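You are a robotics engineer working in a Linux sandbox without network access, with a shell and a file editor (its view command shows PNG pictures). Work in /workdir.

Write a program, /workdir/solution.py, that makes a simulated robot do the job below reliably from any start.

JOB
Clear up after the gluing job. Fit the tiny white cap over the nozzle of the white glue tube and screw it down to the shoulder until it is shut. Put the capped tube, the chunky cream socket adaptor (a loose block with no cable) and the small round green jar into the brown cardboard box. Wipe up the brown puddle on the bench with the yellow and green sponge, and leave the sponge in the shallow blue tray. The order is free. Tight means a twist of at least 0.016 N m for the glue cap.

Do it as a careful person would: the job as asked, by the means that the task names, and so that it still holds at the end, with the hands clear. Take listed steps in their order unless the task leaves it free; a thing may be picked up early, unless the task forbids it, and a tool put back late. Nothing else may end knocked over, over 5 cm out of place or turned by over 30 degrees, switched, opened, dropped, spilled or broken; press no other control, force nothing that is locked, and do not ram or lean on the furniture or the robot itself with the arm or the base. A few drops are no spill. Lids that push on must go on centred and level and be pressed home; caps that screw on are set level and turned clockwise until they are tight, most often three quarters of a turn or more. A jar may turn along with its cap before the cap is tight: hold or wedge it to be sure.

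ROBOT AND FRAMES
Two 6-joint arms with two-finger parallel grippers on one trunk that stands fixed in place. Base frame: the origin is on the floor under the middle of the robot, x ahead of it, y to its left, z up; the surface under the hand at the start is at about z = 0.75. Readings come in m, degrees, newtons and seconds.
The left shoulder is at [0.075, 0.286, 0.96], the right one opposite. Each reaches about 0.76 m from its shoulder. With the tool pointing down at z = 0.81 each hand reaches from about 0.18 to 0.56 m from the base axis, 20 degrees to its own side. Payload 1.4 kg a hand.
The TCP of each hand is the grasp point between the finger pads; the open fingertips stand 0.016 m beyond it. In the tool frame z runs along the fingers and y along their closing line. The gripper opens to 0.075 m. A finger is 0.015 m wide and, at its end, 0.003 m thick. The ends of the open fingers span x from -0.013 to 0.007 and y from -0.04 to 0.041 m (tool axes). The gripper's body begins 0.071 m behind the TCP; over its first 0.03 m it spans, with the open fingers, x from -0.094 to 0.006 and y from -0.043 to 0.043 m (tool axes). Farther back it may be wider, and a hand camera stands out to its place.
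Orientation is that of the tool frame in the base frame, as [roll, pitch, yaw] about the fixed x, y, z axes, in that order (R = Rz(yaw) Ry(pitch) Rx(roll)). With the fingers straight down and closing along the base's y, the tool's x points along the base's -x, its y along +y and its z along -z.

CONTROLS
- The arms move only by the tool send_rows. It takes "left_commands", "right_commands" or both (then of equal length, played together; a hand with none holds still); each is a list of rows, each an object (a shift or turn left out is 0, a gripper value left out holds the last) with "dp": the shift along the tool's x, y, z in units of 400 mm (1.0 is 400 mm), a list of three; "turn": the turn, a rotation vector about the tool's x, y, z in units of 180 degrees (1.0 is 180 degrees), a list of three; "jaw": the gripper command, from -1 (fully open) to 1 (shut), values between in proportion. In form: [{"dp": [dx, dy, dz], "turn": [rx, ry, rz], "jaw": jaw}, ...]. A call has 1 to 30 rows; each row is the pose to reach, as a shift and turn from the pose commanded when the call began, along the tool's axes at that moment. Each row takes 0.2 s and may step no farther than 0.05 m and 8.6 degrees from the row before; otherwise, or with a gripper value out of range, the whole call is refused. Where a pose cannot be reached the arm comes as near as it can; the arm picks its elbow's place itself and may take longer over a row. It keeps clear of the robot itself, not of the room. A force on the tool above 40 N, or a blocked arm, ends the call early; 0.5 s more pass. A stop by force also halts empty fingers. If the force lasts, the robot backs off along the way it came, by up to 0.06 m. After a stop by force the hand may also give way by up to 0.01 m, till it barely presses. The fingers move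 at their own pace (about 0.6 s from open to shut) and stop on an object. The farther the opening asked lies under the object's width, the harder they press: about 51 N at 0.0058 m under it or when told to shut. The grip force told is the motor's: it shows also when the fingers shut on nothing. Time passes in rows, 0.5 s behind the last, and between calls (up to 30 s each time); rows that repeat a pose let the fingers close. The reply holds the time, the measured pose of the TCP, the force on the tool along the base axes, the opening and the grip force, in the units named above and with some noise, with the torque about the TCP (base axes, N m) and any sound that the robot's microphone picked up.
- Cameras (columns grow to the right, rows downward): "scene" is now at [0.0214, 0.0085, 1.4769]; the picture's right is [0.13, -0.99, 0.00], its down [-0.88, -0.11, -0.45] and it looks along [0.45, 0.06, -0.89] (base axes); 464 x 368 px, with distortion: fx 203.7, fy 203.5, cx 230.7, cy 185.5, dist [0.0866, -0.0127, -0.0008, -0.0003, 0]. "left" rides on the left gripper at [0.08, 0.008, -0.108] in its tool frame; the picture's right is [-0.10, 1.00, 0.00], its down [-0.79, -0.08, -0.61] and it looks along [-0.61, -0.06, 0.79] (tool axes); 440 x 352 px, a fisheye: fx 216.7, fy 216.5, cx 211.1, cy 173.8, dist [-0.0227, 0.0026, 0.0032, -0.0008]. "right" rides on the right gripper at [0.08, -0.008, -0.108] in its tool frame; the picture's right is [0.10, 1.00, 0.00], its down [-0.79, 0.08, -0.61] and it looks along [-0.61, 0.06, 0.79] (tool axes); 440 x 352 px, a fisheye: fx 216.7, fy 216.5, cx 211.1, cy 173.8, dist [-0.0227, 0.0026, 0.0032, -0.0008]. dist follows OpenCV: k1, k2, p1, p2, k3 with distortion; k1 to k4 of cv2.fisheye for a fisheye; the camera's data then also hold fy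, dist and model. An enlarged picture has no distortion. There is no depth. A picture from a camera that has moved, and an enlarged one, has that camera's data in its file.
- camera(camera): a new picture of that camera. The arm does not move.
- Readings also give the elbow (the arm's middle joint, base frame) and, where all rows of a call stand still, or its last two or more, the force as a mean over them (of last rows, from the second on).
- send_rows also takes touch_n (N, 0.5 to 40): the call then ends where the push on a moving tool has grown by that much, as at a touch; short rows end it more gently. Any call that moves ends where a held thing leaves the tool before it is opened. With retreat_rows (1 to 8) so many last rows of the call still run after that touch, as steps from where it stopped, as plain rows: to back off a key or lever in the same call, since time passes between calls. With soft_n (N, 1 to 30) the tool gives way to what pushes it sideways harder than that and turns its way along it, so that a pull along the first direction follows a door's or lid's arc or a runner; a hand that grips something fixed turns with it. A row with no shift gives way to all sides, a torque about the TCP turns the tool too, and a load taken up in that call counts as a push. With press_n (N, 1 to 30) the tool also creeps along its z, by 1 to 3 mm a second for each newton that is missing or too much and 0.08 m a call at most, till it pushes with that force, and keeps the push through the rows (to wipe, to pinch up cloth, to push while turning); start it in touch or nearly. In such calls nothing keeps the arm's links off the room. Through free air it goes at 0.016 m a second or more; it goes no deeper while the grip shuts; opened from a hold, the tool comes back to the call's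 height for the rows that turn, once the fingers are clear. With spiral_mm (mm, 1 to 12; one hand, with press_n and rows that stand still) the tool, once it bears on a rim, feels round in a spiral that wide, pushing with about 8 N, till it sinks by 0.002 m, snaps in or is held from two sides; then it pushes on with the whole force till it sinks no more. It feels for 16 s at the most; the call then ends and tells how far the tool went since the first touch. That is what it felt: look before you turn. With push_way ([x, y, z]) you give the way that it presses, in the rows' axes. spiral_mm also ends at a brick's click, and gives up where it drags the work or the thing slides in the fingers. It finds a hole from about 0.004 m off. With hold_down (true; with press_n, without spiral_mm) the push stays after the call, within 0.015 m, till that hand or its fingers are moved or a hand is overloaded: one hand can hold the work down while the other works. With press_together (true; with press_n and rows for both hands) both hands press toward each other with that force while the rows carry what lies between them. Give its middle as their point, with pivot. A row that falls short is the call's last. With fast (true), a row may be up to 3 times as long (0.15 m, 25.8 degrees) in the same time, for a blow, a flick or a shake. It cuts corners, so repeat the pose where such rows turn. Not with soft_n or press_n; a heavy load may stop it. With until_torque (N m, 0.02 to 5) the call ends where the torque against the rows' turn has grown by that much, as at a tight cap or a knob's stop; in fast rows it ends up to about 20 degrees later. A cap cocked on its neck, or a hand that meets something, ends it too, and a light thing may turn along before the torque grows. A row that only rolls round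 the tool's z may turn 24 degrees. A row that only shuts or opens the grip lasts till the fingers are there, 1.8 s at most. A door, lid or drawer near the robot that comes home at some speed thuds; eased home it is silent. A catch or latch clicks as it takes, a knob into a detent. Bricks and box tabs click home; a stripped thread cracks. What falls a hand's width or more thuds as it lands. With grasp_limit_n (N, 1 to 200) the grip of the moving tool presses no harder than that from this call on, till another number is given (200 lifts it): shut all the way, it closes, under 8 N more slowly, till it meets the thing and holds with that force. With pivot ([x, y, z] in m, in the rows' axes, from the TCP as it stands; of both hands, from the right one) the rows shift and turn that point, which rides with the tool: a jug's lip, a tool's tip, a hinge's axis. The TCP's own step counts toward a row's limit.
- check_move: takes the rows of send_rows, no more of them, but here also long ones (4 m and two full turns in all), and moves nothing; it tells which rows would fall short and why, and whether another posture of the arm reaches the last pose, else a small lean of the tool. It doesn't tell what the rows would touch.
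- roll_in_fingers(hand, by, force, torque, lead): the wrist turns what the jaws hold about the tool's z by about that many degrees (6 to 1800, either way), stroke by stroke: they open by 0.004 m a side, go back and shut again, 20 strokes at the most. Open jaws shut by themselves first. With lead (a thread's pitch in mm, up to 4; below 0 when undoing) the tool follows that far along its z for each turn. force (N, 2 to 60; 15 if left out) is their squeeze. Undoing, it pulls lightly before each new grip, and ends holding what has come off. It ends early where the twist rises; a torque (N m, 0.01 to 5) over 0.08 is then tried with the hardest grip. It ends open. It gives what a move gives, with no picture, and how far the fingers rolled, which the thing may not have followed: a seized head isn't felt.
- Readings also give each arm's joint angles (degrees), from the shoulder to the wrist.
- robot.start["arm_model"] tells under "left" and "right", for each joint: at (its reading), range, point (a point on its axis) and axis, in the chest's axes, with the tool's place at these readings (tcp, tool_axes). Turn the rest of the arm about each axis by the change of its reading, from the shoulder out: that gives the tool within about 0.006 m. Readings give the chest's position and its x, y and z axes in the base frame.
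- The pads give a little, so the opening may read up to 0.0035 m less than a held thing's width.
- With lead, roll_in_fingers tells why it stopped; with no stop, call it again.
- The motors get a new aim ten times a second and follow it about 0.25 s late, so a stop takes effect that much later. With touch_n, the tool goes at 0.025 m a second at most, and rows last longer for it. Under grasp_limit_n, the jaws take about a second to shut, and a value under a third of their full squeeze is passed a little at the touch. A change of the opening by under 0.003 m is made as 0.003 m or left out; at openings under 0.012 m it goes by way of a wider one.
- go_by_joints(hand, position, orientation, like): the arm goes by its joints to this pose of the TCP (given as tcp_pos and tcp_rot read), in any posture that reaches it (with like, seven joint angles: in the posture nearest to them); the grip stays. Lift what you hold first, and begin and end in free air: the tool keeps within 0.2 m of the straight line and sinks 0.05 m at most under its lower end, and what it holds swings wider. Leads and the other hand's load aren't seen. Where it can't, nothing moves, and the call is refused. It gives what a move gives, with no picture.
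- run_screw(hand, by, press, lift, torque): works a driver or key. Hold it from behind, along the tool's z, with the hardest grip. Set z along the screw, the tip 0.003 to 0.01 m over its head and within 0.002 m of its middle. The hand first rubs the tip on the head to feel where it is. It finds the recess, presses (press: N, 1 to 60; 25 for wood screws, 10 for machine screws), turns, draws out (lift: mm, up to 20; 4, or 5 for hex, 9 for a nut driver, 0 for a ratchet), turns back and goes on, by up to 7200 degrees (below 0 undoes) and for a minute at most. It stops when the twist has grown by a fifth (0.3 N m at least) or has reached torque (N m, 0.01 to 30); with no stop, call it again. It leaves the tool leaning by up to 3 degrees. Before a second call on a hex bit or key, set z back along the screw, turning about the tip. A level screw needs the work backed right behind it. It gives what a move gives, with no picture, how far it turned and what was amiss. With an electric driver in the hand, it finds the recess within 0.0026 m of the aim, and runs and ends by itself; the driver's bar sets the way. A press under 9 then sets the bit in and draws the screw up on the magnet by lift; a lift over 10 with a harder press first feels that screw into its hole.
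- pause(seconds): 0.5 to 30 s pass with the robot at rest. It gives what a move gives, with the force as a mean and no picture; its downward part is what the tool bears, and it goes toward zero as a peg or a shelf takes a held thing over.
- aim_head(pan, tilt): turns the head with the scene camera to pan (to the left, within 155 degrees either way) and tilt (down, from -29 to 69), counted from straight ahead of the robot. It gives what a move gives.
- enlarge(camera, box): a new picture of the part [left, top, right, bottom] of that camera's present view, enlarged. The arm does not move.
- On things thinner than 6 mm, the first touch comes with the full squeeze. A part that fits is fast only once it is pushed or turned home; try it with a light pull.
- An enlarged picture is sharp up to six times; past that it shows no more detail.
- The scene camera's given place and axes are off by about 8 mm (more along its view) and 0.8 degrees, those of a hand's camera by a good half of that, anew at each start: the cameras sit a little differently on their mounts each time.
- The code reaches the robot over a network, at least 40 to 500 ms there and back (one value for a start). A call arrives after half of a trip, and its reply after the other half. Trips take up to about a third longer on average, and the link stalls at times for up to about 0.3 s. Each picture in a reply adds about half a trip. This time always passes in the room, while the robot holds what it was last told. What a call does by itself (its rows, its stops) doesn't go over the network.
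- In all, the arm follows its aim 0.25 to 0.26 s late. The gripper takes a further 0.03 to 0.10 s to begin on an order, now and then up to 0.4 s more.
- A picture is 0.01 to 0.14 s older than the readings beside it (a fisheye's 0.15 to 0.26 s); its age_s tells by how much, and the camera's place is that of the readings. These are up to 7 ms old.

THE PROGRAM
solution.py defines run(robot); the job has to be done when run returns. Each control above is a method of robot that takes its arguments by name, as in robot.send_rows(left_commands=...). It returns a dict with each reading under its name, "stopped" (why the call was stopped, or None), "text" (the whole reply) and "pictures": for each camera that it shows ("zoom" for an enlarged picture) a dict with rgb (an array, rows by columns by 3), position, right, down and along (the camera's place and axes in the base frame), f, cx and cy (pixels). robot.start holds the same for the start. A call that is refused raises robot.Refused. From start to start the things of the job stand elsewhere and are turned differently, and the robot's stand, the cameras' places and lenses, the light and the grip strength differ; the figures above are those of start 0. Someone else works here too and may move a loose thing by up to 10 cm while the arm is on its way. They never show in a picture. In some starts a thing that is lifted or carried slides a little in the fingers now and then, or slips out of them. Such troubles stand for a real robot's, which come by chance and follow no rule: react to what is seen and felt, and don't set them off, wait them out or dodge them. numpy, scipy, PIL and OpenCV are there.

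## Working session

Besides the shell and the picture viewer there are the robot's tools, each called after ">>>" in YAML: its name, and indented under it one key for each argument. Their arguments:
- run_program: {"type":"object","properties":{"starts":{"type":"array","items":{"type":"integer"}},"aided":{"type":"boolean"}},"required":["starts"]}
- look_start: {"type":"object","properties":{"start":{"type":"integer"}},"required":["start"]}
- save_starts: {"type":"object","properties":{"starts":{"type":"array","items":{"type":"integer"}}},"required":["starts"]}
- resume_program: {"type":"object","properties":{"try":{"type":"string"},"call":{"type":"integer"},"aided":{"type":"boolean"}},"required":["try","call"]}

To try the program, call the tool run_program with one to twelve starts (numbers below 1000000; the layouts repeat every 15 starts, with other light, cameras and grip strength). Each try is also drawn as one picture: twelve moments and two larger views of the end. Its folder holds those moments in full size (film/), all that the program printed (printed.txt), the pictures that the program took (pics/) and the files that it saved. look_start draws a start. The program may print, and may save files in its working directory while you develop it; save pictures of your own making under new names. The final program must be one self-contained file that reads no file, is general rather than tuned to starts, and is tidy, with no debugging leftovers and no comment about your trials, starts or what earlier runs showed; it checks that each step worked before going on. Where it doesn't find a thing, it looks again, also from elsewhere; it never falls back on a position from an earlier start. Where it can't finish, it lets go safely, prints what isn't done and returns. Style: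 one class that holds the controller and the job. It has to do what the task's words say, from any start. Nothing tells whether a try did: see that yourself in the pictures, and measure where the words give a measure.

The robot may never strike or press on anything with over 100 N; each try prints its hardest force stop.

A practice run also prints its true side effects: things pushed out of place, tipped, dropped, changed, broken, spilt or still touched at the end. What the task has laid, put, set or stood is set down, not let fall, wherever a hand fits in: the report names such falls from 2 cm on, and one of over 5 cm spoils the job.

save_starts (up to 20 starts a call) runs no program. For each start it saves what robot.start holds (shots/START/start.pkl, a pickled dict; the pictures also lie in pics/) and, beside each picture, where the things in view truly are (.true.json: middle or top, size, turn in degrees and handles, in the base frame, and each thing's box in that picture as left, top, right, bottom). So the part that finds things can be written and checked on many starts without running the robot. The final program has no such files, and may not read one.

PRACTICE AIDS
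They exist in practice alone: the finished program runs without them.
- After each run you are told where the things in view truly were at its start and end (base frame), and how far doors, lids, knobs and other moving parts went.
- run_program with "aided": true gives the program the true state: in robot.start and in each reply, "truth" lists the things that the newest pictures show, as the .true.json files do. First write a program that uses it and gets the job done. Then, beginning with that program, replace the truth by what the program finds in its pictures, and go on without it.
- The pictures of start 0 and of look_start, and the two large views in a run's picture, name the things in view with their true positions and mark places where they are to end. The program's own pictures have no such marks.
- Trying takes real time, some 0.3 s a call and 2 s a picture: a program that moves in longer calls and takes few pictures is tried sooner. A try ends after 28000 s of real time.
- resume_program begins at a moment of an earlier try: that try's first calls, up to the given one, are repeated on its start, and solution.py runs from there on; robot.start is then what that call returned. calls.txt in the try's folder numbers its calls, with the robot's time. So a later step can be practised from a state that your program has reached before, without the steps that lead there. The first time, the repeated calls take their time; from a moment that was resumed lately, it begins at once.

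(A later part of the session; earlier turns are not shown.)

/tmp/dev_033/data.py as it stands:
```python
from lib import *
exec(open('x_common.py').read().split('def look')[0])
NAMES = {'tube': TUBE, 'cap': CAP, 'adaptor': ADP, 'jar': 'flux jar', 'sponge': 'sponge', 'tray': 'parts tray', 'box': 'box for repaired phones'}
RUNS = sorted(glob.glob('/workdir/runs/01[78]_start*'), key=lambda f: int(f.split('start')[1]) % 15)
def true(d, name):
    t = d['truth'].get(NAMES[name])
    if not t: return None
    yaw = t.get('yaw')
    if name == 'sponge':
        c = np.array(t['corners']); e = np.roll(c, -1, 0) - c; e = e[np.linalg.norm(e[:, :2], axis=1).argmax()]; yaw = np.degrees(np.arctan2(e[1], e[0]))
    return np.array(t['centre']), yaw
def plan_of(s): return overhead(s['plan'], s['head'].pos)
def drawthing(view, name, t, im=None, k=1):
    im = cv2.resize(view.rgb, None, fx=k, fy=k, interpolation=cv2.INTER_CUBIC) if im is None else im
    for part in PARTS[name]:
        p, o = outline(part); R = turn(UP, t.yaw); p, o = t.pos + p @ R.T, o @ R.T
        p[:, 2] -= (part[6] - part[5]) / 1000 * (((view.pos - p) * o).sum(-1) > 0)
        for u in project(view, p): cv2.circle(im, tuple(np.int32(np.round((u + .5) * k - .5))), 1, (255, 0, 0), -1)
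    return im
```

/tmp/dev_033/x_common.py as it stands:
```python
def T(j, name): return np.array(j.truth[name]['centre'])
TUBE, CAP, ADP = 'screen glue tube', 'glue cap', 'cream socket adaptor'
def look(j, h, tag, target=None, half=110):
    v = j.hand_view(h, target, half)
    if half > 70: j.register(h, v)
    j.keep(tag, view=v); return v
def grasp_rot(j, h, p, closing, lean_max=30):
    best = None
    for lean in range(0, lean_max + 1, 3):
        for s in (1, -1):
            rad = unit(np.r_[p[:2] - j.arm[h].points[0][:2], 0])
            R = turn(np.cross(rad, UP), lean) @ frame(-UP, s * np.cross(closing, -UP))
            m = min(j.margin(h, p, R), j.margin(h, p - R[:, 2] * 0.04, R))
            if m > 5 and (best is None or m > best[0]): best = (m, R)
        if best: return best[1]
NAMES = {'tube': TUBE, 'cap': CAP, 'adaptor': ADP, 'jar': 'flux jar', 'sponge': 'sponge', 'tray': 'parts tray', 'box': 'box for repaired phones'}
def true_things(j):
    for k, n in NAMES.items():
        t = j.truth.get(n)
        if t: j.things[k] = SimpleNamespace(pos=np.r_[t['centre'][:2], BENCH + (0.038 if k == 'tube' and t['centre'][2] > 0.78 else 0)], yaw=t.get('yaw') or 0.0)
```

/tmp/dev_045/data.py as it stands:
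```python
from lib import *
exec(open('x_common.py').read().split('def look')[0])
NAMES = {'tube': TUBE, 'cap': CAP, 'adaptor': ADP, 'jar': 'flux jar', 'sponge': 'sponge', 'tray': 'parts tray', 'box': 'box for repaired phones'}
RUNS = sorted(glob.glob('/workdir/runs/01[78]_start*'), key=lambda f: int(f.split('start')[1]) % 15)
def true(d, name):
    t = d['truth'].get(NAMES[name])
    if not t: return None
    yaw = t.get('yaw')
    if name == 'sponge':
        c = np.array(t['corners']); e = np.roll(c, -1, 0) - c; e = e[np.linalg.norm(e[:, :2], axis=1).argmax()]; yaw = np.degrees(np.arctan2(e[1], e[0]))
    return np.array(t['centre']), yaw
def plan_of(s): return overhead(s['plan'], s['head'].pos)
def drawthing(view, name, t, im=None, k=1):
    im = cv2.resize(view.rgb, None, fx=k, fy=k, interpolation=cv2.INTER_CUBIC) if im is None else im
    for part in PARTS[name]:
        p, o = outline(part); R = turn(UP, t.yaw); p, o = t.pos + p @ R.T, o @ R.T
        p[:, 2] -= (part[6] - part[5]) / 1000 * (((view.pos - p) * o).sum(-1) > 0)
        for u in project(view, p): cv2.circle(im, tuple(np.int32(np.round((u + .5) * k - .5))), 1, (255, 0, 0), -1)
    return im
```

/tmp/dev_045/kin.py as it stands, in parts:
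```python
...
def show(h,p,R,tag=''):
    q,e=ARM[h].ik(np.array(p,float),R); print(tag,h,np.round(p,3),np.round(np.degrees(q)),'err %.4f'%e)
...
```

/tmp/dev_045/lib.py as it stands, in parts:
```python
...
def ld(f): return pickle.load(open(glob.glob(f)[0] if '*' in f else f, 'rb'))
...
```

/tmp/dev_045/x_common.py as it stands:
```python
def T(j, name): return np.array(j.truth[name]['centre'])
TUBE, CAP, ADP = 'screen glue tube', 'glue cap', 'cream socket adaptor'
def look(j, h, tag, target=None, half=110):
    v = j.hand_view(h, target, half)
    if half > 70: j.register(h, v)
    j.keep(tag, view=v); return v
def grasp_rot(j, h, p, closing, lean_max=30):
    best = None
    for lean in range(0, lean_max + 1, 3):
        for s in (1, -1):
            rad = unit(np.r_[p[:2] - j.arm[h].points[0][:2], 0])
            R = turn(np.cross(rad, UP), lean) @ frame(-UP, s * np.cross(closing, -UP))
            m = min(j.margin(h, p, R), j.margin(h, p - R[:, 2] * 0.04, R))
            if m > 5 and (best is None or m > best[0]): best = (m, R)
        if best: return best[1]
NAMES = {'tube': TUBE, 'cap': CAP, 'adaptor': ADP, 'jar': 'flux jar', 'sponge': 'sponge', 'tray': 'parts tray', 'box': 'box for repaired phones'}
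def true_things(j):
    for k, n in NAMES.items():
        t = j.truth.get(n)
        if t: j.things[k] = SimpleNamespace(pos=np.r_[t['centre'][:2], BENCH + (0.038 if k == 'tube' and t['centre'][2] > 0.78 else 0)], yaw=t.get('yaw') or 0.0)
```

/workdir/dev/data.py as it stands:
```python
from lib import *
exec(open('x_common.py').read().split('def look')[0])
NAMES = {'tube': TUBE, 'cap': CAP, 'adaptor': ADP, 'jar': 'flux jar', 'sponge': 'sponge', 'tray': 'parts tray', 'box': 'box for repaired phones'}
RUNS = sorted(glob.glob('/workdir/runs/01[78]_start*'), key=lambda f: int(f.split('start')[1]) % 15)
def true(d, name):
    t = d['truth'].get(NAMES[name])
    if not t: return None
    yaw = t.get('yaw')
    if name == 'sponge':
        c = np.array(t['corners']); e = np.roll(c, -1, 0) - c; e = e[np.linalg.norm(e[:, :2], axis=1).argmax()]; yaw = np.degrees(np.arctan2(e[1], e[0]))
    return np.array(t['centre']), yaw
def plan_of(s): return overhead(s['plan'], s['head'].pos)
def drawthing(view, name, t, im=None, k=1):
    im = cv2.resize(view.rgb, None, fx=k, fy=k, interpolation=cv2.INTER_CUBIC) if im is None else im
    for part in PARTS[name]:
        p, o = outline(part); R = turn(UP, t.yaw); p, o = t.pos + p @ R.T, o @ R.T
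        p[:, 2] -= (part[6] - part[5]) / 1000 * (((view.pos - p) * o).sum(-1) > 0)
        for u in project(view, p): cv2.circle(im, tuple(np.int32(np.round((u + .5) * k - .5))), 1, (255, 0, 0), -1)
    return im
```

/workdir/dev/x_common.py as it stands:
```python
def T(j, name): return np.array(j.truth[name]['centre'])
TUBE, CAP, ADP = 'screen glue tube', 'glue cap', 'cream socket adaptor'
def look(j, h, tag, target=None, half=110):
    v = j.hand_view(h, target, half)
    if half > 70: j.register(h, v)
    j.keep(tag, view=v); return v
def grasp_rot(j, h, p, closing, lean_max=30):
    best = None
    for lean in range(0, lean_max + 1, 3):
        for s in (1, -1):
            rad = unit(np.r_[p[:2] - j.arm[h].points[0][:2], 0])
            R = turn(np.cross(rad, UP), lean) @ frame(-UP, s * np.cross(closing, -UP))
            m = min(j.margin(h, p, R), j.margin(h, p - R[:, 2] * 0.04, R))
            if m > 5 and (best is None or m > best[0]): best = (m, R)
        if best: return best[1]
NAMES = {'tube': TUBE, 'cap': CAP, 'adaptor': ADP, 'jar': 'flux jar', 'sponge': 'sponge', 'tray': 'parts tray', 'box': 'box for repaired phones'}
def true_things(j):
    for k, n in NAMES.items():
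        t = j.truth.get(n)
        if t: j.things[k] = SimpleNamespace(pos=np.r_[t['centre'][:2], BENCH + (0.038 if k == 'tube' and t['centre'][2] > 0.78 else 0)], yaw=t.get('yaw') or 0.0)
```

>>> run_program:
  starts: [45,46,48,50,51,52,53,54,55,57]

```text
start 45: the program ran to its end; ended at 668 s after 482 calls; force stops 0; side effects: none; picture: runs/047_start45/film.png
truly, at the start (base frame, m): screen glue tube middle [0.5, -0.059, 0.796], turned 89.0 degrees; box for repaired phones middle [0.429, 0.378, 0.78], turned 37.0 degrees; cream socket adaptor middle [0.5, -0.064, 0.769], turned 90.0 degrees; flux jar middle [0.52, 0.07, 0.762], turned 90.0 degrees; sponge middle [0.402, -0.338, 0.766]; parts tray top [0.52, -0.29, 0.751], turned 88.0 degrees; parts tray middle [0.52, -0.29, 0.759], turned 90.0 degrees; green flux lid middle [0.52, 0.07, 0.771], turned 90.0 degrees; hot air heat knob middle [0.569, -0.402, 0.808], turned to -0.0 degrees (shut -120.0, open 120.0); yellow screwdriver middle [0.613, -0.178, 0.756], turned 87.0 degrees; red screwdriver middle [0.636, -0.188, 0.756], turned 98.0 degrees; hot air station middle [0.645, -0.416, 0.817], turned -90.0 degrees; hot air station plug middle [0.61, 0.2, 0.783], turned 90.0 degrees; hot air station flex middle [0.613, -0.032, 0.757]; hot air handpiece middle [0.684, -0.338, 0.795], turned -180.0 degrees
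truly, at the end (base frame, m): screen glue tube middle [0.385, 0.365, 0.761], turned 129.0 degrees; box for repaired phones middle [0.429, 0.378, 0.78], turned 37.0 degrees; cream socket adaptor middle [0.436, 0.413, 0.772], turned -144.0 degrees; flux jar middle [0.486, 0.365, 0.765], turned -50.0 degrees; sponge middle [0.52, -0.288, 0.768]; parts tray top [0.52, -0.29, 0.751], turned 88.0 degrees; glue cap middle [0.424, 0.318, 0.769], turned 35.0 degrees; green flux lid middle [0.486, 0.365, 0.774], turned -50.0 degrees; hot air heat knob middle [0.569, -0.402, 0.808], turned to -0.0 degrees (shut -120.0, open 120.0); soldering station plug middle [0.61, 0.491, 0.783], turned 90.0 degrees; black phone charger middle [0.61, 0.394, 0.792], turned 90.0 degrees; parts tray middle [0.52, -0.29, 0.759], turned 90.0 degrees
truly, parts that move: hot air heat knob turns from -120 (shut) to 120 (open) degrees: -0 at the start, -0 to -0 on the way, -0 at the end; hot air switch turns from 12 (shut) to -12 (open) degrees: 12 at the start, 12 to 12 on the way, 12 at the end; iron heat knob turns from -120 (shut) to 120 (open) degrees: 0 at the start, 0 to 0 on the way, 0 at the end; soldering station switch turns from 12 (shut) to -12 (open) degrees: 12 at the start, 12 to 12 on the way, 12 at the end
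Setback: the cap does not get tight

start 46: the program ran to its end; ended at 534 s after 327 calls; force stops 0; side effects: none; picture: runs/047_start46/film.png
truly, at the start (base frame, m): screen glue tube middle [0.5, -0.109, 0.796], turned 89.0 degrees; box for repaired phones middle [0.427, 0.289, 0.78], turned 19.0 degrees; cream socket adaptor middle [0.5, -0.114, 0.769], turned 90.0 degrees; flux jar middle [0.52, 0.02, 0.762], turned 90.0 degrees; sponge middle [0.352, -0.317, 0.766]; parts tray top [0.42, -0.443, 0.751], turned 147.0 degrees; green flux lid middle [0.52, 0.02, 0.771], turned 90.0 degrees; parts tray middle [0.42, -0.443, 0.759], turned 149.0 degrees; hot air station plug middle [0.61, 0.15, 0.783], turned 90.0 degrees; yellow screwdriver middle [0.613, -0.228, 0.756], turned 87.0 degrees; hot air station flex middle [0.613, -0.082, 0.757]; charging hub plug middle [0.61, 0.247, 0.783], turned 90.0 degrees
truly, at the end (base frame, m): screen glue tube middle [0.373, 0.326, 0.761], turned 108.0 degrees; box for repaired phones middle [0.416, 0.327, 0.78], turned 17.0 degrees; cream socket adaptor middle [0.443, 0.363, 0.772], turned 108.0 degrees; flux jar middle [0.457, 0.292, 0.765], turned -120.0 degrees; sponge middle [0.421, -0.445, 0.768]; parts tray top [0.42, -0.443, 0.751], turned 147.0 degrees; parts tray middle [0.42, -0.443, 0.759], turned 149.0 degrees; glue cap middle [0.392, 0.268, 0.769], turned 52.0 degrees; green flux lid middle [0.457, 0.292, 0.774], turned -120.0 degrees; hot air heat knob middle [0.569, -0.452, 0.808], turned to -0.0 degrees (shut -120.0, open 120.0); soldering station plug middle [0.61, 0.441, 0.783], turned 90.0 degrees
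truly, parts that move: hot air heat knob turns from -120 (shut) to 120 (open) degrees: -0 at the start, -0 to -0 on the way, -0 at the end; hot air switch turns from 12 (shut) to -12 (open) degrees: 12 at the start, 12 to 12 on the way, 12 at the end; iron heat knob turns from -120 (shut) to 120 (open) degrees: 0 at the start, 0 to 0 on the way, 0 at the end

start 48: the program ran to its end; ended at 685 s after 346 calls; force stops 0; side effects: none; picture: runs/047_start48/film.png
truly, at the start (base frame, m): screen glue tube middle [0.5, -0.058, 0.796], turned 89.0 degrees; box for repaired phones middle [0.432, 0.347, 0.78], turned -62.0 degrees; cream socket adaptor middle [0.5, -0.064, 0.769], turned 90.0 degrees; flux jar middle [0.52, 0.07, 0.762], turned 90.0 degrees; sponge middle [0.405, -0.278, 0.766]; parts tray top [0.52, -0.29, 0.751], turned 88.0 degrees; green flux lid middle [0.52, 0.07, 0.771], turned 90.0 degrees; parts tray middle [0.52, -0.29, 0.759], turned 90.0 degrees; yellow screwdriver middle [0.613, -0.178, 0.756], turned 87.0 degrees; hot air heat knob middle [0.569, -0.402, 0.808], turned to -0.0 degrees (shut -120.0, open 120.0); hot air station flex middle [0.613, -0.032, 0.757]; red screwdriver middle [0.636, -0.188, 0.756], turned 98.0 degrees; hot air station plug middle [0.61, 0.2, 0.783], turned 90.0 degrees; hot air switch middle [0.574, -0.445, 0.807], turned to 12.0 degrees (shut 12.0, open -12.0)
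truly, at the end (base frame, m): screen glue tube middle [0.442, 0.306, 0.761], turned -154.0 degrees; box for repaired phones middle [0.429, 0.352, 0.78], turned -62.0 degrees; cream socket adaptor middle [0.394, 0.374, 0.772], turned 29.0 degrees; flux jar middle [0.445, 0.419, 0.765], turned 121.0 degrees; sponge middle [0.518, -0.288, 0.768]; parts tray top [0.52, -0.29, 0.751], turned 88.0 degrees; green flux lid middle [0.445, 0.419, 0.774], turned 121.0 degrees; hot air heat knob middle [0.569, -0.402, 0.808], turned to -0.0 degrees (shut -120.0, open 120.0); soldering station plug middle [0.61, 0.491, 0.783], turned 90.0 degrees; black phone charger middle [0.61, 0.394, 0.792], turned 90.0 degrees; parts tray middle [0.52, -0.29, 0.759], turned 90.0 degrees
truly, parts that move: hot air heat knob turns from -120 (shut) to 120 (open) degrees: -0 at the start, -0 to -0 on the way, -0 at the end; hot air switch turns from 12 (shut) to -12 (open) degrees: 12 at the start, 12 to 12 on the way, 12 at the end; iron heat knob turns from -120 (shut) to 120 (open) degrees: 0 at the start, 0 to 0 on the way, 0 at the end; soldering station switch turns from 12 (shut) to -12 (open) degrees: 12 at the start, 12 to 12 on the way, 12 at the end

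start 50: the program ran to its end; ended at 603 s after 338 calls; force stops 0; side effects: none; picture: runs/047_start50/film.png
truly, at the start (base frame, m): screen glue tube middle [0.5, -0.059, 0.796], turned 89.0 degrees; box for repaired phones middle [0.391, 0.372, 0.78], turned 174.0 degrees; cream socket adaptor middle [0.5, -0.064, 0.769], turned 90.0 degrees; flux jar middle [0.52, 0.07, 0.762], turned 90.0 degrees; sponge middle [0.353, -0.268, 0.766]; parts tray top [0.476, -0.4, 0.751], turned -28.0 degrees; green flux lid middle [0.52, 0.07, 0.771], turned 90.0 degrees; parts tray middle [0.476, -0.4, 0.759], turned -26.0 degrees; yellow screwdriver middle [0.613, -0.178, 0.756], turned 87.0 degrees; hot air heat knob middle [0.569, -0.402, 0.808], turned to -0.0 degrees (shut -120.0, open 120.0); hot air station plug middle [0.61, 0.2, 0.783], turned 90.0 degrees; hot air station flex middle [0.613, -0.032, 0.757]; red screwdriver middle [0.636, -0.188, 0.756], turned 98.0 degrees
truly, at the end (base frame, m): screen glue tube middle [0.434, 0.383, 0.761], turned 84.0 degrees; box for repaired phones middle [0.39, 0.373, 0.78], turned 175.0 degrees; cream socket adaptor middle [0.35, 0.355, 0.772], turned 85.0 degrees; flux jar middle [0.348, 0.426, 0.765], turned 110.0 degrees; sponge middle [0.477, -0.404, 0.768]; parts tray top [0.476, -0.401, 0.751], turned -28.0 degrees; green flux lid middle [0.348, 0.426, 0.774], turned 110.0 degrees; glue cap middle [0.428, 0.322, 0.769], turned -5.0 degrees; parts tray middle [0.476, -0.401, 0.759], turned -26.0 degrees; hot air heat knob middle [0.569, -0.402, 0.808], turned to -0.0 degrees (shut -120.0, open 120.0); soldering station plug middle [0.61, 0.491, 0.783], turned 90.0 degrees; black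 phone charger middle [0.61, 0.394, 0.792], turned 90.0 degrees
truly, parts that move: hot air heat knob turns from -120 (shut) to 120 (open) degrees: -0 at the start, -0 to -0 on the way, -0 at the end; hot air switch turns from 12 (shut) to -12 (open) degrees: 12 at the start, 12 to 12 on the way, 12 at the end; iron heat knob turns from -120 (shut) to 120 (open) degrees: 0 at the start, 0 to 0 on the way, 0 at the end

start 51: the program ran to its end; ended at 1059 s after 527 calls; force stops 1, the hardest at 40 N; side effects: glue is still touched; picture: runs/047_start51/film.png
truly, at the start (base frame, m): screen glue tube middle [0.5, -0.058, 0.796], turned 89.0 degrees; box for repaired phones middle [0.424, 0.316, 0.78], turned -51.0 degrees; cream socket adaptor middle [0.5, -0.064, 0.769], turned 90.0 degrees; flux jar middle [0.52, 0.07, 0.762], turned 90.0 degrees; sponge middle [0.408, -0.378, 0.766]; parts tray top [0.506, -0.236, 0.751], turned -173.0 degrees; parts tray middle [0.506, -0.236, 0.759], turned -171.0 degrees; green flux lid middle [0.52, 0.07, 0.771], turned 90.0 degrees; yellow screwdriver middle [0.613, -0.178, 0.756], turned 87.0 degrees; hot air heat knob middle [0.569, -0.402, 0.808], turned to -0.0 degrees (shut -120.0, open 120.0); hot air station plug middle [0.61, 0.2, 0.783], turned 90.0 degrees; red screwdriver middle [0.636, -0.188, 0.756], turned 98.0 degrees; hot air station flex middle [0.613, -0.032, 0.757]; grey phone battery middle [0.645, 0.05, 0.753], turned 172.0 degrees
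truly, at the end (base frame, m): screen glue tube middle [0.395, -0.135, 0.84], turned 127.0 degrees; box for repaired phones middle [0.424, 0.316, 0.78], turned -51.0 degrees; cream socket adaptor middle [0.414, 0.356, 0.772], turned -144.0 degrees; flux jar middle [0.427, 0.255, 0.765], turned -61.0 degrees; sponge middle [0.508, -0.239, 0.768]; parts tray top [0.507, -0.237, 0.751], turned -174.0 degrees; parts tray middle [0.507, -0.237, 0.759], turned -172.0 degrees; yellow screwdriver middle [0.613, -0.178, 0.756], turned 87.0 degrees; hot air station flex middle [0.614, -0.032, 0.757]; red screwdriver middle [0.636, -0.188, 0.756], turned 98.0 degrees; grey phone battery middle [0.645, 0.05, 0.753], turned 172.0 degrees; hot air heat knob middle [0.569, -0.402, 0.808], turned to -0.0 degrees (shut -120.0, open 120.0); board brush middle [0.725, -0.17, 0.758], turned 94.0 degrees; blue phone battery middle [0.705, 0.025, 0.753], turned -160.0 degrees; hot air handpiece middle [0.684, -0.338, 0.795], turned -180.0 degrees; hot air cradle middle [0.693, -0.338, 0.78], turned 90.0 degrees
truly, parts that move: hot air heat knob turns from -120 (shut) to 120 (open) degrees: -0 at the start, -0 to -0 on the way, -0 at the end; hot air switch turns from 12 (shut) to -12 (open) degrees: 12 at the start, 12 to 12 on the way, 12 at the end; iron heat knob turns from -120 (shut) to 120 (open) degrees: 0 at the start, 0 to 0 on the way, 0 at the end
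Setback: the right hand stopped: stopped in row 20 (right hand): the force on the tool passed its limit at 40 N (the readings are from after the stop); the commanded pose is now the measured one
Setback: the cap is neither on the bench nor on the nozzle
Setback: the cap is neither on the bench nor on the nozzle
Setback: the cap is neither on the bench nor on the nozzle
Setback: the cap is not where it was
Setback: the cap is neither on the bench nor on the nozzle
Setback: the cap is neither on the bench nor on the nozzle

start 52: the program ran to its end; ended at 665 s after 326 calls; force stops 0; side effects: done box was pushed out of place; picture: runs/047_start52/film.png
truly, at the start (base frame, m): screen glue tube middle [0.5, -0.058, 0.796], turned 89.0 degrees; box for repaired phones middle [0.402, 0.26, 0.78], turned 54.0 degrees; cream socket adaptor middle [0.5, -0.064, 0.769], turned 90.0 degrees; flux jar middle [0.52, 0.07, 0.762], turned 90.0 degrees; sponge middle [0.381, -0.374, 0.766]; parts tray top [0.512, -0.261, 0.751], turned 88.0 degrees; parts tray middle [0.512, -0.261, 0.759], turned 90.0 degrees; green flux lid middle [0.52, 0.07, 0.771], turned 90.0 degrees; hot air heat knob middle [0.569, -0.402, 0.808], turned to -0.0 degrees (shut -120.0, open 120.0); yellow screwdriver middle [0.613, -0.178, 0.756], turned 87.0 degrees; red screwdriver middle [0.636, -0.188, 0.756], turned 98.0 degrees; hot air station middle [0.645, -0.416, 0.817], turned -90.0 degrees; hot air station plug middle [0.61, 0.2, 0.783], turned 90.0 degrees; hot air station flex middle [0.613, -0.032, 0.757]; hot air handpiece middle [0.684, -0.338, 0.795], turned -180.0 degrees
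truly, at the end (base frame, m): screen glue tube middle [0.375, 0.144, 0.761], turned 164.0 degrees; box for repaired phones middle [0.378, 0.097, 0.78], turned 75.0 degrees; cream socket adaptor middle [0.39, 0.04, 0.772], turned -180.0 degrees; flux jar middle [0.323, 0.088, 0.765], turned 71.0 degrees; sponge middle [0.512, -0.261, 0.768]; parts tray top [0.512, -0.261, 0.751], turned 88.0 degrees; hot air heat knob middle [0.569, -0.402, 0.808], turned to -0.0 degrees (shut -120.0, open 120.0); soldering station plug middle [0.61, 0.491, 0.783], turned 90.0 degrees
truly, parts that move: hot air heat knob turns from -120 (shut) to 120 (open) degrees: -0 at the start, -0 to -0 on the way, -0 at the end; hot air switch turns from 12 (shut) to -12 (open) degrees: 12 at the start, 12 to 12 on the way, 12 at the end
Setback: something is in the way under the adaptor
Setback: something is in the way under the adaptor

start 53: the program ran to its end; ended at 966 s after 480 calls; force stops 0; side effects: glue is still touched; picture: runs/047_start53/film.png
truly, at the start (base frame, m): screen glue tube middle [0.5, -0.109, 0.796], turned 89.0 degrees; box for repaired phones middle [0.413, 0.293, 0.78], turned -27.0 degrees; cream socket adaptor middle [0.5, -0.114, 0.769], turned 90.0 degrees; flux jar middle [0.52, 0.02, 0.762], turned 90.0 degrees; sponge middle [0.379, -0.367, 0.766]; parts tray top [0.479, -0.441, 0.751], turned -102.0 degrees; green flux lid middle [0.52, 0.02, 0.771], turned 90.0 degrees; parts tray middle [0.479, -0.441, 0.759], turned -100.0 degrees; yellow screwdriver middle [0.613, -0.228, 0.756], turned 87.0 degrees; hot air heat knob middle [0.569, -0.452, 0.808], turned to -0.0 degrees (shut -120.0, open 120.0); red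 screwdriver middle [0.636, -0.238, 0.756], turned 98.0 degrees; hot air station flex middle [0.613, -0.082, 0.757]; hot air station plug middle [0.61, 0.15, 0.783], turned 90.0 degrees; hot air station middle [0.645, -0.466, 0.817], turned -90.0 degrees
truly, at the end (base frame, m): screen glue tube middle [0.38, -0.161, 0.842], turned 124.0 degrees; box for repaired phones middle [0.413, 0.293, 0.78], turned -27.0 degrees; cream socket adaptor middle [0.432, 0.259, 0.772], turned 63.0 degrees; flux jar middle [0.378, 0.348, 0.765], turned -42.0 degrees; sponge middle [0.48, -0.438, 0.768]; parts tray top [0.479, -0.441, 0.751], turned -102.0 degrees; glue cap middle [0.471, -0.116, 0.754], turned 58.0 degrees; parts tray middle [0.479, -0.441, 0.759], turned -100.0 degrees; hot air heat knob middle [0.569, -0.452, 0.808], turned to -0.0 degrees (shut -120.0, open 120.0); yellow screwdriver middle [0.613, -0.228, 0.756], turned 87.0 degrees; hot air switch middle [0.574, -0.495, 0.807], turned to 12.0 degrees (shut 12.0, open -12.0); red screwdriver middle [0.636, -0.238, 0.756], turned 98.0 degrees; hot air station flex middle [0.613, -0.082, 0.757]; hot air station middle [0.645, -0.466, 0.817], turned -90.0 degrees; hot air handpiece middle [0.684, -0.388, 0.795], turned -180.0 degrees; hot air cradle middle [0.693, -0.388, 0.78], turned 90.0 degrees
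truly, parts that move: hot air heat knob turns from -120 (shut) to 120 (open) degrees: -0 at the start, -0 to -0 on the way, -0 at the end; hot air switch turns from 12 (shut) to -12 (open) degrees: 12 at the start, 12 to 12 on the way, 12 at the end; soldering station switch turns from 12 (shut) to -12 (open) degrees: 12 at the start, 12 to 12 on the way, 12 at the end; iron heat knob turns from -120 (shut) to 120 (open) degrees: 0 at the start, 0 to 0 on the way, 0 at the end
Setback: the right hand stopped: stopped in row 3 (right hand): the held thing left the tool; the commanded pose is now the measured one
Setback: the tube is not held well
Setback: the left hand stopped: stopped in row 5 (left hand): the held thing left the tool; the commanded pose is now the measured one
Setback: the right hand stopped: stopped in row 8 (right hand): the held thing left the tool; the commanded pose is now the measured one
Setback: the cap is neither on the bench nor on the nozzle
Setback: the cap is neither on the bench nor on the nozzle
Setback: the cap is neither on the bench nor on the nozzle
Setback: the cap is not where it was

start 54: the program ran to its end; ended at 571 s after 349 calls; force stops 0; side effects: none; picture: runs/047_start54/film.png
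truly, at the start (base frame, m): screen glue tube middle [0.55, -0.058, 0.796], turned 89.0 degrees; box for repaired phones middle [0.496, 0.306, 0.78], turned -8.0 degrees; cream socket adaptor middle [0.55, -0.064, 0.769], turned 90.0 degrees; flux jar middle [0.57, 0.07, 0.762], turned 90.0 degrees; sponge middle [0.455, -0.369, 0.766]; green flux lid middle [0.57, 0.07, 0.771], turned 90.0 degrees; parts tray middle [0.57, -0.29, 0.759], turned 90.0 degrees; yellow screwdriver middle [0.663, -0.178, 0.756], turned 87.0 degrees; hot air heat knob middle [0.619, -0.402, 0.808], turned to -0.0 degrees (shut -120.0, open 120.0)
truly, at the end (base frame, m): screen glue tube middle [0.454, 0.328, 0.761], turned 81.0 degrees; box for repaired phones middle [0.496, 0.306, 0.78], turned -8.0 degrees; cream socket adaptor middle [0.525, 0.277, 0.772], turned -98.0 degrees; flux jar middle [0.529, 0.35, 0.765], turned 21.0 degrees; sponge middle [0.569, -0.293, 0.768]; parts tray top [0.569, -0.29, 0.751], turned 88.0 degrees; glue cap middle [0.444, 0.268, 0.769], turned -16.0 degrees; green flux lid middle [0.529, 0.35, 0.774], turned 21.0 degrees
truly, parts that move: hot air heat knob turns from -120 (shut) to 120 (open) degrees: -0 at the start, -0 to -0 on the way, -0 at the end; hot air switch turns from 12 (shut) to -12 (open) degrees: 12 at the start, 12 to 12 on the way, 12 at the end; iron heat knob turns from -120 (shut) to 120 (open) degrees: 0 at the start, 0 to 0 on the way, 0 at the end
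Setback: the adaptor is not where it was

start 55: the program ran to its end; ended at 574 s after 328 calls; force stops 0; side effects: none; picture: runs/047_start55/film.png
truly, at the start (base frame, m): screen glue tube middle [0.5, -0.058, 0.796], turned 89.0 degrees; box for repaired phones middle [0.465, 0.361, 0.78], turned 94.0 degrees; cream socket adaptor middle [0.5, -0.064, 0.769], turned 90.0 degrees; flux jar middle [0.52, 0.07, 0.762], turned 90.0 degrees; sponge middle [0.413, -0.347, 0.766]; parts tray top [0.52, -0.29, 0.751], turned 88.0 degrees; green flux lid middle [0.52, 0.07, 0.771], turned 90.0 degrees; parts tray middle [0.52, -0.29, 0.759], turned 90.0 degrees; yellow screwdriver middle [0.613, -0.178, 0.756], turned 87.0 degrees; hot air heat knob middle [0.569, -0.402, 0.808], turned to -0.0 degrees (shut -120.0, open 120.0); hot air station plug middle [0.61, 0.2, 0.783], turned 90.0 degrees; red screwdriver middle [0.636, -0.188, 0.756], turned 98.0 degrees; hot air station flex middle [0.613, -0.032, 0.757]
truly, at the end (base frame, m): screen glue tube middle [0.449, 0.404, 0.761], turned -177.0 degrees; box for repaired phones middle [0.465, 0.361, 0.78], turned 94.0 degrees; cream socket adaptor middle [0.448, 0.324, 0.772], turned 5.0 degrees; flux jar middle [0.516, 0.312, 0.765], turned 93.0 degrees; sponge middle [0.522, -0.288, 0.768]; parts tray top [0.521, -0.29, 0.751], turned 88.0 degrees; glue cap middle [0.51, 0.408, 0.769], turned 94.0 degrees; green flux lid middle [0.516, 0.312, 0.774], turned 93.0 degrees; hot air heat knob middle [0.569, -0.402, 0.808], turned to -0.0 degrees (shut -120.0, open 120.0); soldering station plug middle [0.61, 0.491, 0.783], turned 90.0 degrees; black phone charger middle [0.61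, 0.394, 0.792], turned 90.0 degrees; parts tray middle [0.521, -0.29, 0.759], turned 90.0 degrees
truly, parts that move: hot air heat knob turns from -120 (shut) to 120 (open) degrees: -0 at the start, -0 to -0 on the way, -0 at the end; hot air switch turns from 12 (shut) to -12 (open) degrees: 12 at the start, 12 to 12 on the way, 12 at the end; iron heat knob turns from -120 (shut) to 120 (open) degrees: 0 at the start, 0 to 0 on the way, 0 at the end; soldering station switch turns from 12 (shut) to -12 (open) degrees: 12 at the start, 12 to 12 on the way, 12 at the end

start 57: the program ran to its end; ended at 525 s after 341 calls; force stops 0; side effects: none; picture: runs/047_start57/film.png
truly, at the start (base frame, m): screen glue tube middle [0.45, -0.109, 0.796], turned 89.0 degrees; box for repaired phones middle [0.344, 0.188, 0.78], turned 70.0 degrees; cream socket adaptor middle [0.45, -0.114, 0.769], turned 90.0 degrees; flux jar middle [0.47, 0.02, 0.762], turned 90.0 degrees; sponge middle [0.337, -0.417, 0.766]; parts tray top [0.47, -0.34, 0.751], turned 88.0 degrees; green flux lid middle [0.47, 0.02, 0.771], turned 90.0 degrees; parts tray middle [0.47, -0.34, 0.759], turned 90.0 degrees; hot air heat knob middle [0.519, -0.452, 0.808], turned to -0.0 degrees (shut -120.0, open 120.0); yellow screwdriver middle [0.563, -0.228, 0.756], turned 87.0 degrees; red screwdriver middle [0.586, -0.238, 0.756], turned 98.0 degrees; hot air station flex middle [0.563, -0.082, 0.757]; hot air station plug middle [0.56, 0.15, 0.783], turned 90.0 degrees; hot air station middle [0.595, -0.466, 0.817], turned -90.0 degrees; grey phone battery middle [0.595, 0.0, 0.753], turned 172.0 degrees; hot air handpiece middle [0.634, -0.388, 0.795],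 turned -180.0 degrees
truly, at the end (base frame, m): screen glue tube middle [0.318, 0.15, 0.761], turned 161.0 degrees; box for repaired phones middle [0.347, 0.188, 0.78], turned 70.0 degrees; cream socket adaptor middle [0.333, 0.232, 0.772], turned -18.0 degrees; flux jar middle [0.389, 0.178, 0.765], turned 128.0 degrees; sponge middle [0.472, -0.336, 0.768]; parts tray top [0.47, -0.34, 0.751], turned 88.0 degrees; hot air heat knob middle [0.519, -0.452, 0.808], turned to -0.0 degrees (shut -120.0, open 120.0); parts tray middle [0.47, -0.34, 0.759], turned 90.0 degrees; green flux lid middle [0.389, 0.178, 0.774], turned 128.0 degrees; soldering station plug middle [0.56, 0.441, 0.783], turned 90.0 degrees; black phone charger middle [0.56, 0.344, 0.792], turned 90.0 degrees; hot air station middle [0.595, -0.466, 0.817], turned -90.0 degrees; glue cap middle [0.376, 0.131, 0.769], turned 78.0 degrees; iron heat knob middle [0.557, 0.634, 0.78], turned to 0.0 degrees (shut -120.0, open 120.0); charging hub plug middle [0.56, 0.247, 0.783], turned 90.0 degrees
truly, parts that move: hot air heat knob turns from -120 (shut) to 120 (open) degrees: -0 at the start, -0 to -0 on the way, -0 at the end; soldering station switch turns from 12 (shut) to -12 (open) degrees: 12 at the start, 12 to 12 on the way, 12 at the end; iron heat knob turns from -120 (shut) to 120 (open) degrees: 0 at the start, 0 to 0 on the way, 0 at the end; hot air switch turns from 12 (shut) to -12 (open) degrees: 12 at the start, 12 to 12 on the way, 12 at the end
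```

```bash
cd /workdir/dev; python3 sm.py 047
```

```text
047_start45 ('479', '668') GAUGE 0.9% R:spo R:tub q0.36 L:tub R:cap s1.7 s0.3 s0.4 s1.5 w6.2:90/7.4 w10.3:70/7.4 w10.1:70/6.9 w10.0:70/7.2 w9.7:70/7.5 w9.9:70/7.1 w9.7:18*/7.3 w10.0:4*/7.1 w9.9:6*/7.4 w10.0:5*/7.4 w10.0:7*/7.1 w10.0:6*/7.1 w9.9:6*/7.4 w9.9:7*/7.2 w10.0:6*/7.1 w10.0:7*/7.3 w10.1:6* 
    !!#330 [attempt close_tube screw_cap screw_cap] the cap does not get tight
    L:tub/6.1 w9.9:6*/6.0 w9.7:8*/5.9 w9.7:5*/6.2 L:ada L:jar | low {} | wet 0 packed [tube adaptor jar]
047_start46 ('324', '533') GAUGE -0.9% R:spo R:tub L:tub R:cap s1.0 s1.2 s0.3 s0.4 w6.5:90/7.0 w9.7:70/7.1 w9.7:70/7.2 w9.7:70/6.8 w10.0:63*/7.0 w10.0:4*/6.9 w10.0:7*/6.9 moved[-4.2 49.5 0. ] R:ada L:ada L:jar | low {} | wet 0 packed [tube adaptor jar]
047_start48 ('343', '682') GAUGE -1.4% R:spo R:tub q0.37 L:tub R:cap s1.3 s1.6 s1.1 s0.2 w6.8:90/7.2 w9.9:70/7.3 w9.9:70/6.8 w9.9:70/7.1 w10.0:66*/6.9 w10.0:4*/6.9 w9.9:8*/7.3 w10.0:8*/6.8 R:ada L:ada L:jar(7.8) | low {} | wet 0 packed [tube adaptor jar]
047_start50 ('335', '602') GAUGE -1.0% R:spo R:tub L:tub R:cap s1.0 s0.5 s0.6 s0.7 w5.3:90/6.9 w9.5:70/6.7 w9.9:70 w9.9:70 w9.9:63* w9.9:4* w9.9:6* R:ada L:ada L:jar(2.4) | low {} | wet 0 packed [tube adaptor jar]
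047_start51 ('525', '1058') GAUGE 0.8% R:spo     TEXT ['stops so far: 1, the hardest at 40 N', 'stopped in row 20 (right hand): the force on the tool passed its limit at 40 N (the readings are fr 
    !!#52 [attempt wipe put_sponge_away put_into travel glide play] the right hand stopped: stopped in row 20 (right hand): the force on the too
    R:spo SEEK cap False R:tub SEEK cap False L:tub 
    !!#190 [attempt close_tube] the cap is neither on the bench nor on the nozzle
    SEEK cap False L:tub 
    !!#248 [attempt close_tube] the cap is neither on the bench nor on the nozzle
    L:ada L:jar SEEK cap False L:tub 
    !!#356 [attempt close_tube] the cap is neither on the bench nor on the nozzle
    SEEK cap True L:tub R:cap 
    !!#415 [attempt close_tube pick pick sight sight] the cap is not where it was
    SEEK cap False L:tub 
    !!#473 [attempt close_tube] the cap is neither on the bench nor on the nozzle
    SEEK cap False L:tub 
    !!#527 [attempt close_tube] the cap is neither on the bench nor on the nozzle
    | low {} | wet 0 packed [adaptor jar]
047_start52 ('323', '662') GAUGE 2.0% R:spo R:tub L:tub R:cap s1.3 s1.0 s0.6 s0.2 w6.4:90/7.3 w9.9:70/6.9 w9.9:70/6.8 w9.9:70/6.4 w10.1:66*/6.8 w9.9:25*/6.6 w9.9:25*/6.8 R:ada L:ada 
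    !!#284 [attempt pack put_into put put] something is in the way under the adaptor
    L:jar | low {'SHOULDER': 0.53} | wet 0 packed [tube adaptor jar]
047_start53 ('477', '964') GAUGE -1.9% R:spo R:tub 
    !!#79 [attempt close_tube <genexpr> within_reach pick pick glide play] the right hand stopped: stopped in row 3 (right hand): the held thing left t
    R:tub L:tub 
    !!#135 [attempt close_tube present_tube present_tube travel glide play] the left hand stopped: stopped in row 5 (left hand): the held thing left the
    R:ada L:ada L:jar L:tub R:cap 
    !!#256 [attempt close_tube seat_cap hover travel glide play] the right hand stopped: stopped in row 8 (right hand): the held thing left t
    SEEK cap False L:tub 
    !!#314 [attempt close_tube] the cap is neither on the bench nor on the nozzle
    SEEK cap False L:tub 
    !!#369 [attempt close_tube] the cap is neither on the bench nor on the nozzle
    SEEK cap False L:tub 
    !!#423 [attempt close_tube] the cap is neither on the bench nor on the nozzle
    SEEK cap True L:tub R:cap 
    !!#480 [attempt close_tube pick pick sight sight] the cap is not where it was
    | low {} | wet 0 packed [adaptor jar]
047_start54 ('346', '570') GAUGE 1.4% R:spo R:tub L:tub R:cap s1.9 s0.8 s0.6 s1.6 w4.6:90/7.0 w9.7:70/6.6 w9.6:70/7.0 w9.7:70/6.3 w9.9:66*/6.7 w10.0:4*/6.4 w10.1:6*/6.8 R:ada L:ada 
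    !!#290 [attempt pack pick pick sight sight] the adaptor is not where it was
    L:ada L:jar(3.3) | low {} | wet 0 packed [tube adaptor jar]
047_start55 ('325', '573') GAUGE 1.6% R:spo R:tub q0.37 L:tub R:cap s0.3 s0.7 s0.7 s1.4 w7.3:90/7.1 w9.9:70/6.9 w9.9:70/6.7 w9.9:70/6.3 w9.9:66*/6.5 w9.9:6*/6.5 w9.9:24*/6.4 R:ada L:ada L:jar(8.1) | low {} | wet 0 packed [tube adaptor jar]
047_start57 ('338', '525') GAUGE -0.6% R:spo R:tub L:tub R:cap s0.2 s0.5 s0.5 s0.5 w6.8:90/6.3 w9.9:70/6.4 w9.9:70/6.2 w10.2:70/6.8 w10.2:70/6.5 w9.9:10*/6.6 w9.9:6*/6.3 w9.9:25*/6.2 R:ada L:ada L:jar(7.5) | low {} | wet 0 packed [tube adaptor jar]
```

```bash
cd /workdir/dev; sed -n 20,72p ../runs/047_start51/log.txt | cut -c1-210; grep SURVEY ../runs/047_start51/log.txt | sed -n 3p | cut -c1-250;  cat > t12.py <<'E'
from data import *
ims = []
for f in sorted(glob.glob('/workdir/runs/047_start51/k*_survey.pkl'))[1:4]:
    s = ld(f); ims.append(s['plan'][50:600, 600:1400])
show(ims, 3, 0.8)
E
python3 t12.py
```

```text
SURVEY #26 41s tub 485,-61^ 270 q0.84 jar 506,72 -9 q0.88 box 413,318 128 q0.75 spo 393,-372 103 q0.94 tra 491,-232 9 q0.80 ada 485,-61 270 q0.00 cap 485,-165 0 q0.87 wet 5084 packed []
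PICK right sponge cost 0.1 z [ 0.  0. -1.] x [ 1. -0.  0.]
#27 56s send r 21 at [ 379.  -217.2  824.4] F [-3.1, -1.0, 1.3] w 0.05 0.0  
#28 56s send r 1 at [ 379.6 -219.7  809.7] F [2.3, 0.3, 1.1] w 0.05 0.0  
#29 58s send r 3 at [ 379.2 -219.5  809.5] F [-1.5, -1.0, 0.6] w 0.05 0.1  
  fingers right [ 0. -0.  0.] 0.94
  reg right 285 [-11.   -3.    0.2] change [-11.   -3.    0.2] [ 3.6  4.4 -1.9]
#33 64s send r 19 at [ 392.  -373.2  848.6] F [5.1, -1.5, -0.9] w 0.05 0.1  
#34 66s send r 1 at [ 392.7 -373.1  847. ] F [-3.6, 1.9, 0.6] w 0.075 0.0  
  reg right 233 [-14.5  11.6  -3.7] change [-0.6  4.4  0.5] [-0.2  1.   0.2]
  sight sponge [0.3 0.3 0. ] 0.0 q0.95
#37 68s send r 2 at [ 392.8 -371.2  816. ] F [-2.4, 0.9, 1.0] w 0.075 0.0  
  reg right 151 [-14.8  11.4  -3.2] change [-0.4 -0.1  0.5] [-0.1  0.1  0.1]
  sight sponge [0.1 0.1 0. ] 0.1 q0.91
#40 71s send r 4 at [ 393.  -371.1  779.7] F [0.8, -0.1, 2.6] w 0.075 0.0  
#41 72s send r 1 at [ 392.2 -372.2  776.8] F [-2.2, 0.5, 2.3] w 0.075 0.2  
#42 75s send r 3 at [ 393.3 -372.9  776.5] F [-1.6, 1.0, 1.4] w 0.0508 5.8  {'grasp_limit_n': 8}
#43 76s send r 3 at [ 393.  -373.   800.6] F [0.4, 0.4, -2.4] w 0.0505 5.1  
#44 79s send r 11 at [ 405.8 -123.8  868.6] F [-5.6, -2.5, -0.3] w 0.0505 5.1  
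#45 81s send r 3 at [ 407.7 -124.4  795.4] F [0.2, -0.5, 2.5] w 0.0505 5.0  
  reg right 193 [-13.1 -10.   -7.2] change [-0.3 -6.9 -1.6] [ 0.  -1.1  0.4]
#48 83s send r 3 at [ 407.2 -125.6  776.5] F [-3.7, -2.8, 4.9] w 0.0508 5.5  
#49 90s send r 30 at [ 401.9 -122.8  777. ] F [1.4, 1.0, 1.1] w 0.0508 5.7  
#50 93s send r 10 at [ 395.7 -123.8  775.7] F [-2.0, 0.4, 0.8] w 0.0508 6.1  
#51 94s send r 3 at [ 405.9 -125.2  800.5] F [-0.5, 1.1, -2.7] w 0.0505 4.9  
#52 98s send r 21 at [ 561.1 -194.1  819.2] F [-1.2, -0.4, 4.6] w 0.0505 4.8 stopped in row 20 (right hand): the force on the tool passed its limit at 40 N (the readings are from after the stop); the commanded 
    TEXT ['stops so far: 1, the hardest at 40 N', 'stopped in row 20 (right hand): the force on the tool passed its limit at 40 N (the readings are from after the stop); the commanded pose is now the measured o
SETBACK #52 ['attempt', 'wipe', 'put_sponge_away', 'put_into', 'travel', 'glide', 'play'] the right hand stopped: stopped in row 20 (right hand): the force on the too
#53 100s send r 3 at [ 510.4 -203.3  774.8] F [4.4, 1.7, -0.4] w 0.0505 4.8  
    TEXT ['stops so far: 1, the hardest at 40 N']
#54 104s send r 19 at [ 486.  -364.2  835.8] F [8.4, 1.0, 1.1] w 0.0505 5.8  
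    TEXT ['stops so far: 1, the hardest at 40 N']
#55 106s send r 2 at [ 480.9 -365.7  792.1] F [7.5, -0.4, -1.9] w 0.0505 5.8  
    TEXT ['stops so far: 1, the hardest at 40 N']
  reg right 32 [-16.2   9.6  -1.3] change [-5.   7.1 -1. ] [ 0.2 -0.   0.3]
PUT right sponge [ 500. -360.  750.] 270 cost 0.4
#58 108s send r 3 at [ 476.7 -365.7  783.7] F [-2.5, 0.6, 0.1] w 0.0505 5.9  
    TEXT ['stops so far: 1, the hardest at 40 N']
#59 110s send r 5 at [ 470.3 -365.4  767.5] F [-9.0, -0.1, 4.2] w 0.0508 5.3  
    TEXT ['stops so far: 1, the hardest at 40 N']
#60 112s send r 3 at [ 471.8 -365.9  767.7] F [-4.4, 0.3, 1.6] w 0.0638 0.9  
    TEXT ['stops so far: 1, the hardest at 40 N']
#61 113s send r 3 at [ 447.8 -370.3  771.9] F [-0.6, 0.6, -1.9] w 0.0638 0.8  
    TEXT ['stops so far: 1, the hardest at 40 N']
#62 114s send r 3 at [ 447.4 -370.6  772.7] F [-2.1, 0.4, -1.2] w 0.0747 0.1  
    TEXT ['stops so far: 1, the hardest at 40 N']
#63 116s send r 5 at [ 451.8 -370.4  833.6] F [6.4, -0.9, -1.9] w 0.0747 0.0  
    TEXT ['stops so far: 1, the hardest at 40 N']
#64 117s send r 3 at [ 437.1 -374.5  869. ] F [-2.9, -0.4, -0.9] w 0.0747 0.1  
    TEXT ['stops so far: 1, the hardest at 40 N']
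#65 122s send r 19 at [ 220.6 -500.9 1020.2] F [1.8, 0.1, -0.5] w 0.0747 0.0  
    TEXT ['stops so far: 1, the hardest at 40 N']
#66 123s send r 2 at [ 221.7 -503.3 1021.7] F [6.1, -3.6, 3.1] w 0.0747 0.0  
SURVEY #71 38s tub 485,-61^ 270 q0.84 jar 506,72 71 q0.88 box 413,317 128 q0.75 spo 434,-372 90 q0.92 tra 500,-235 7 q0.79 ada 485,-61 270 q0.00 wet 0 packed []
```

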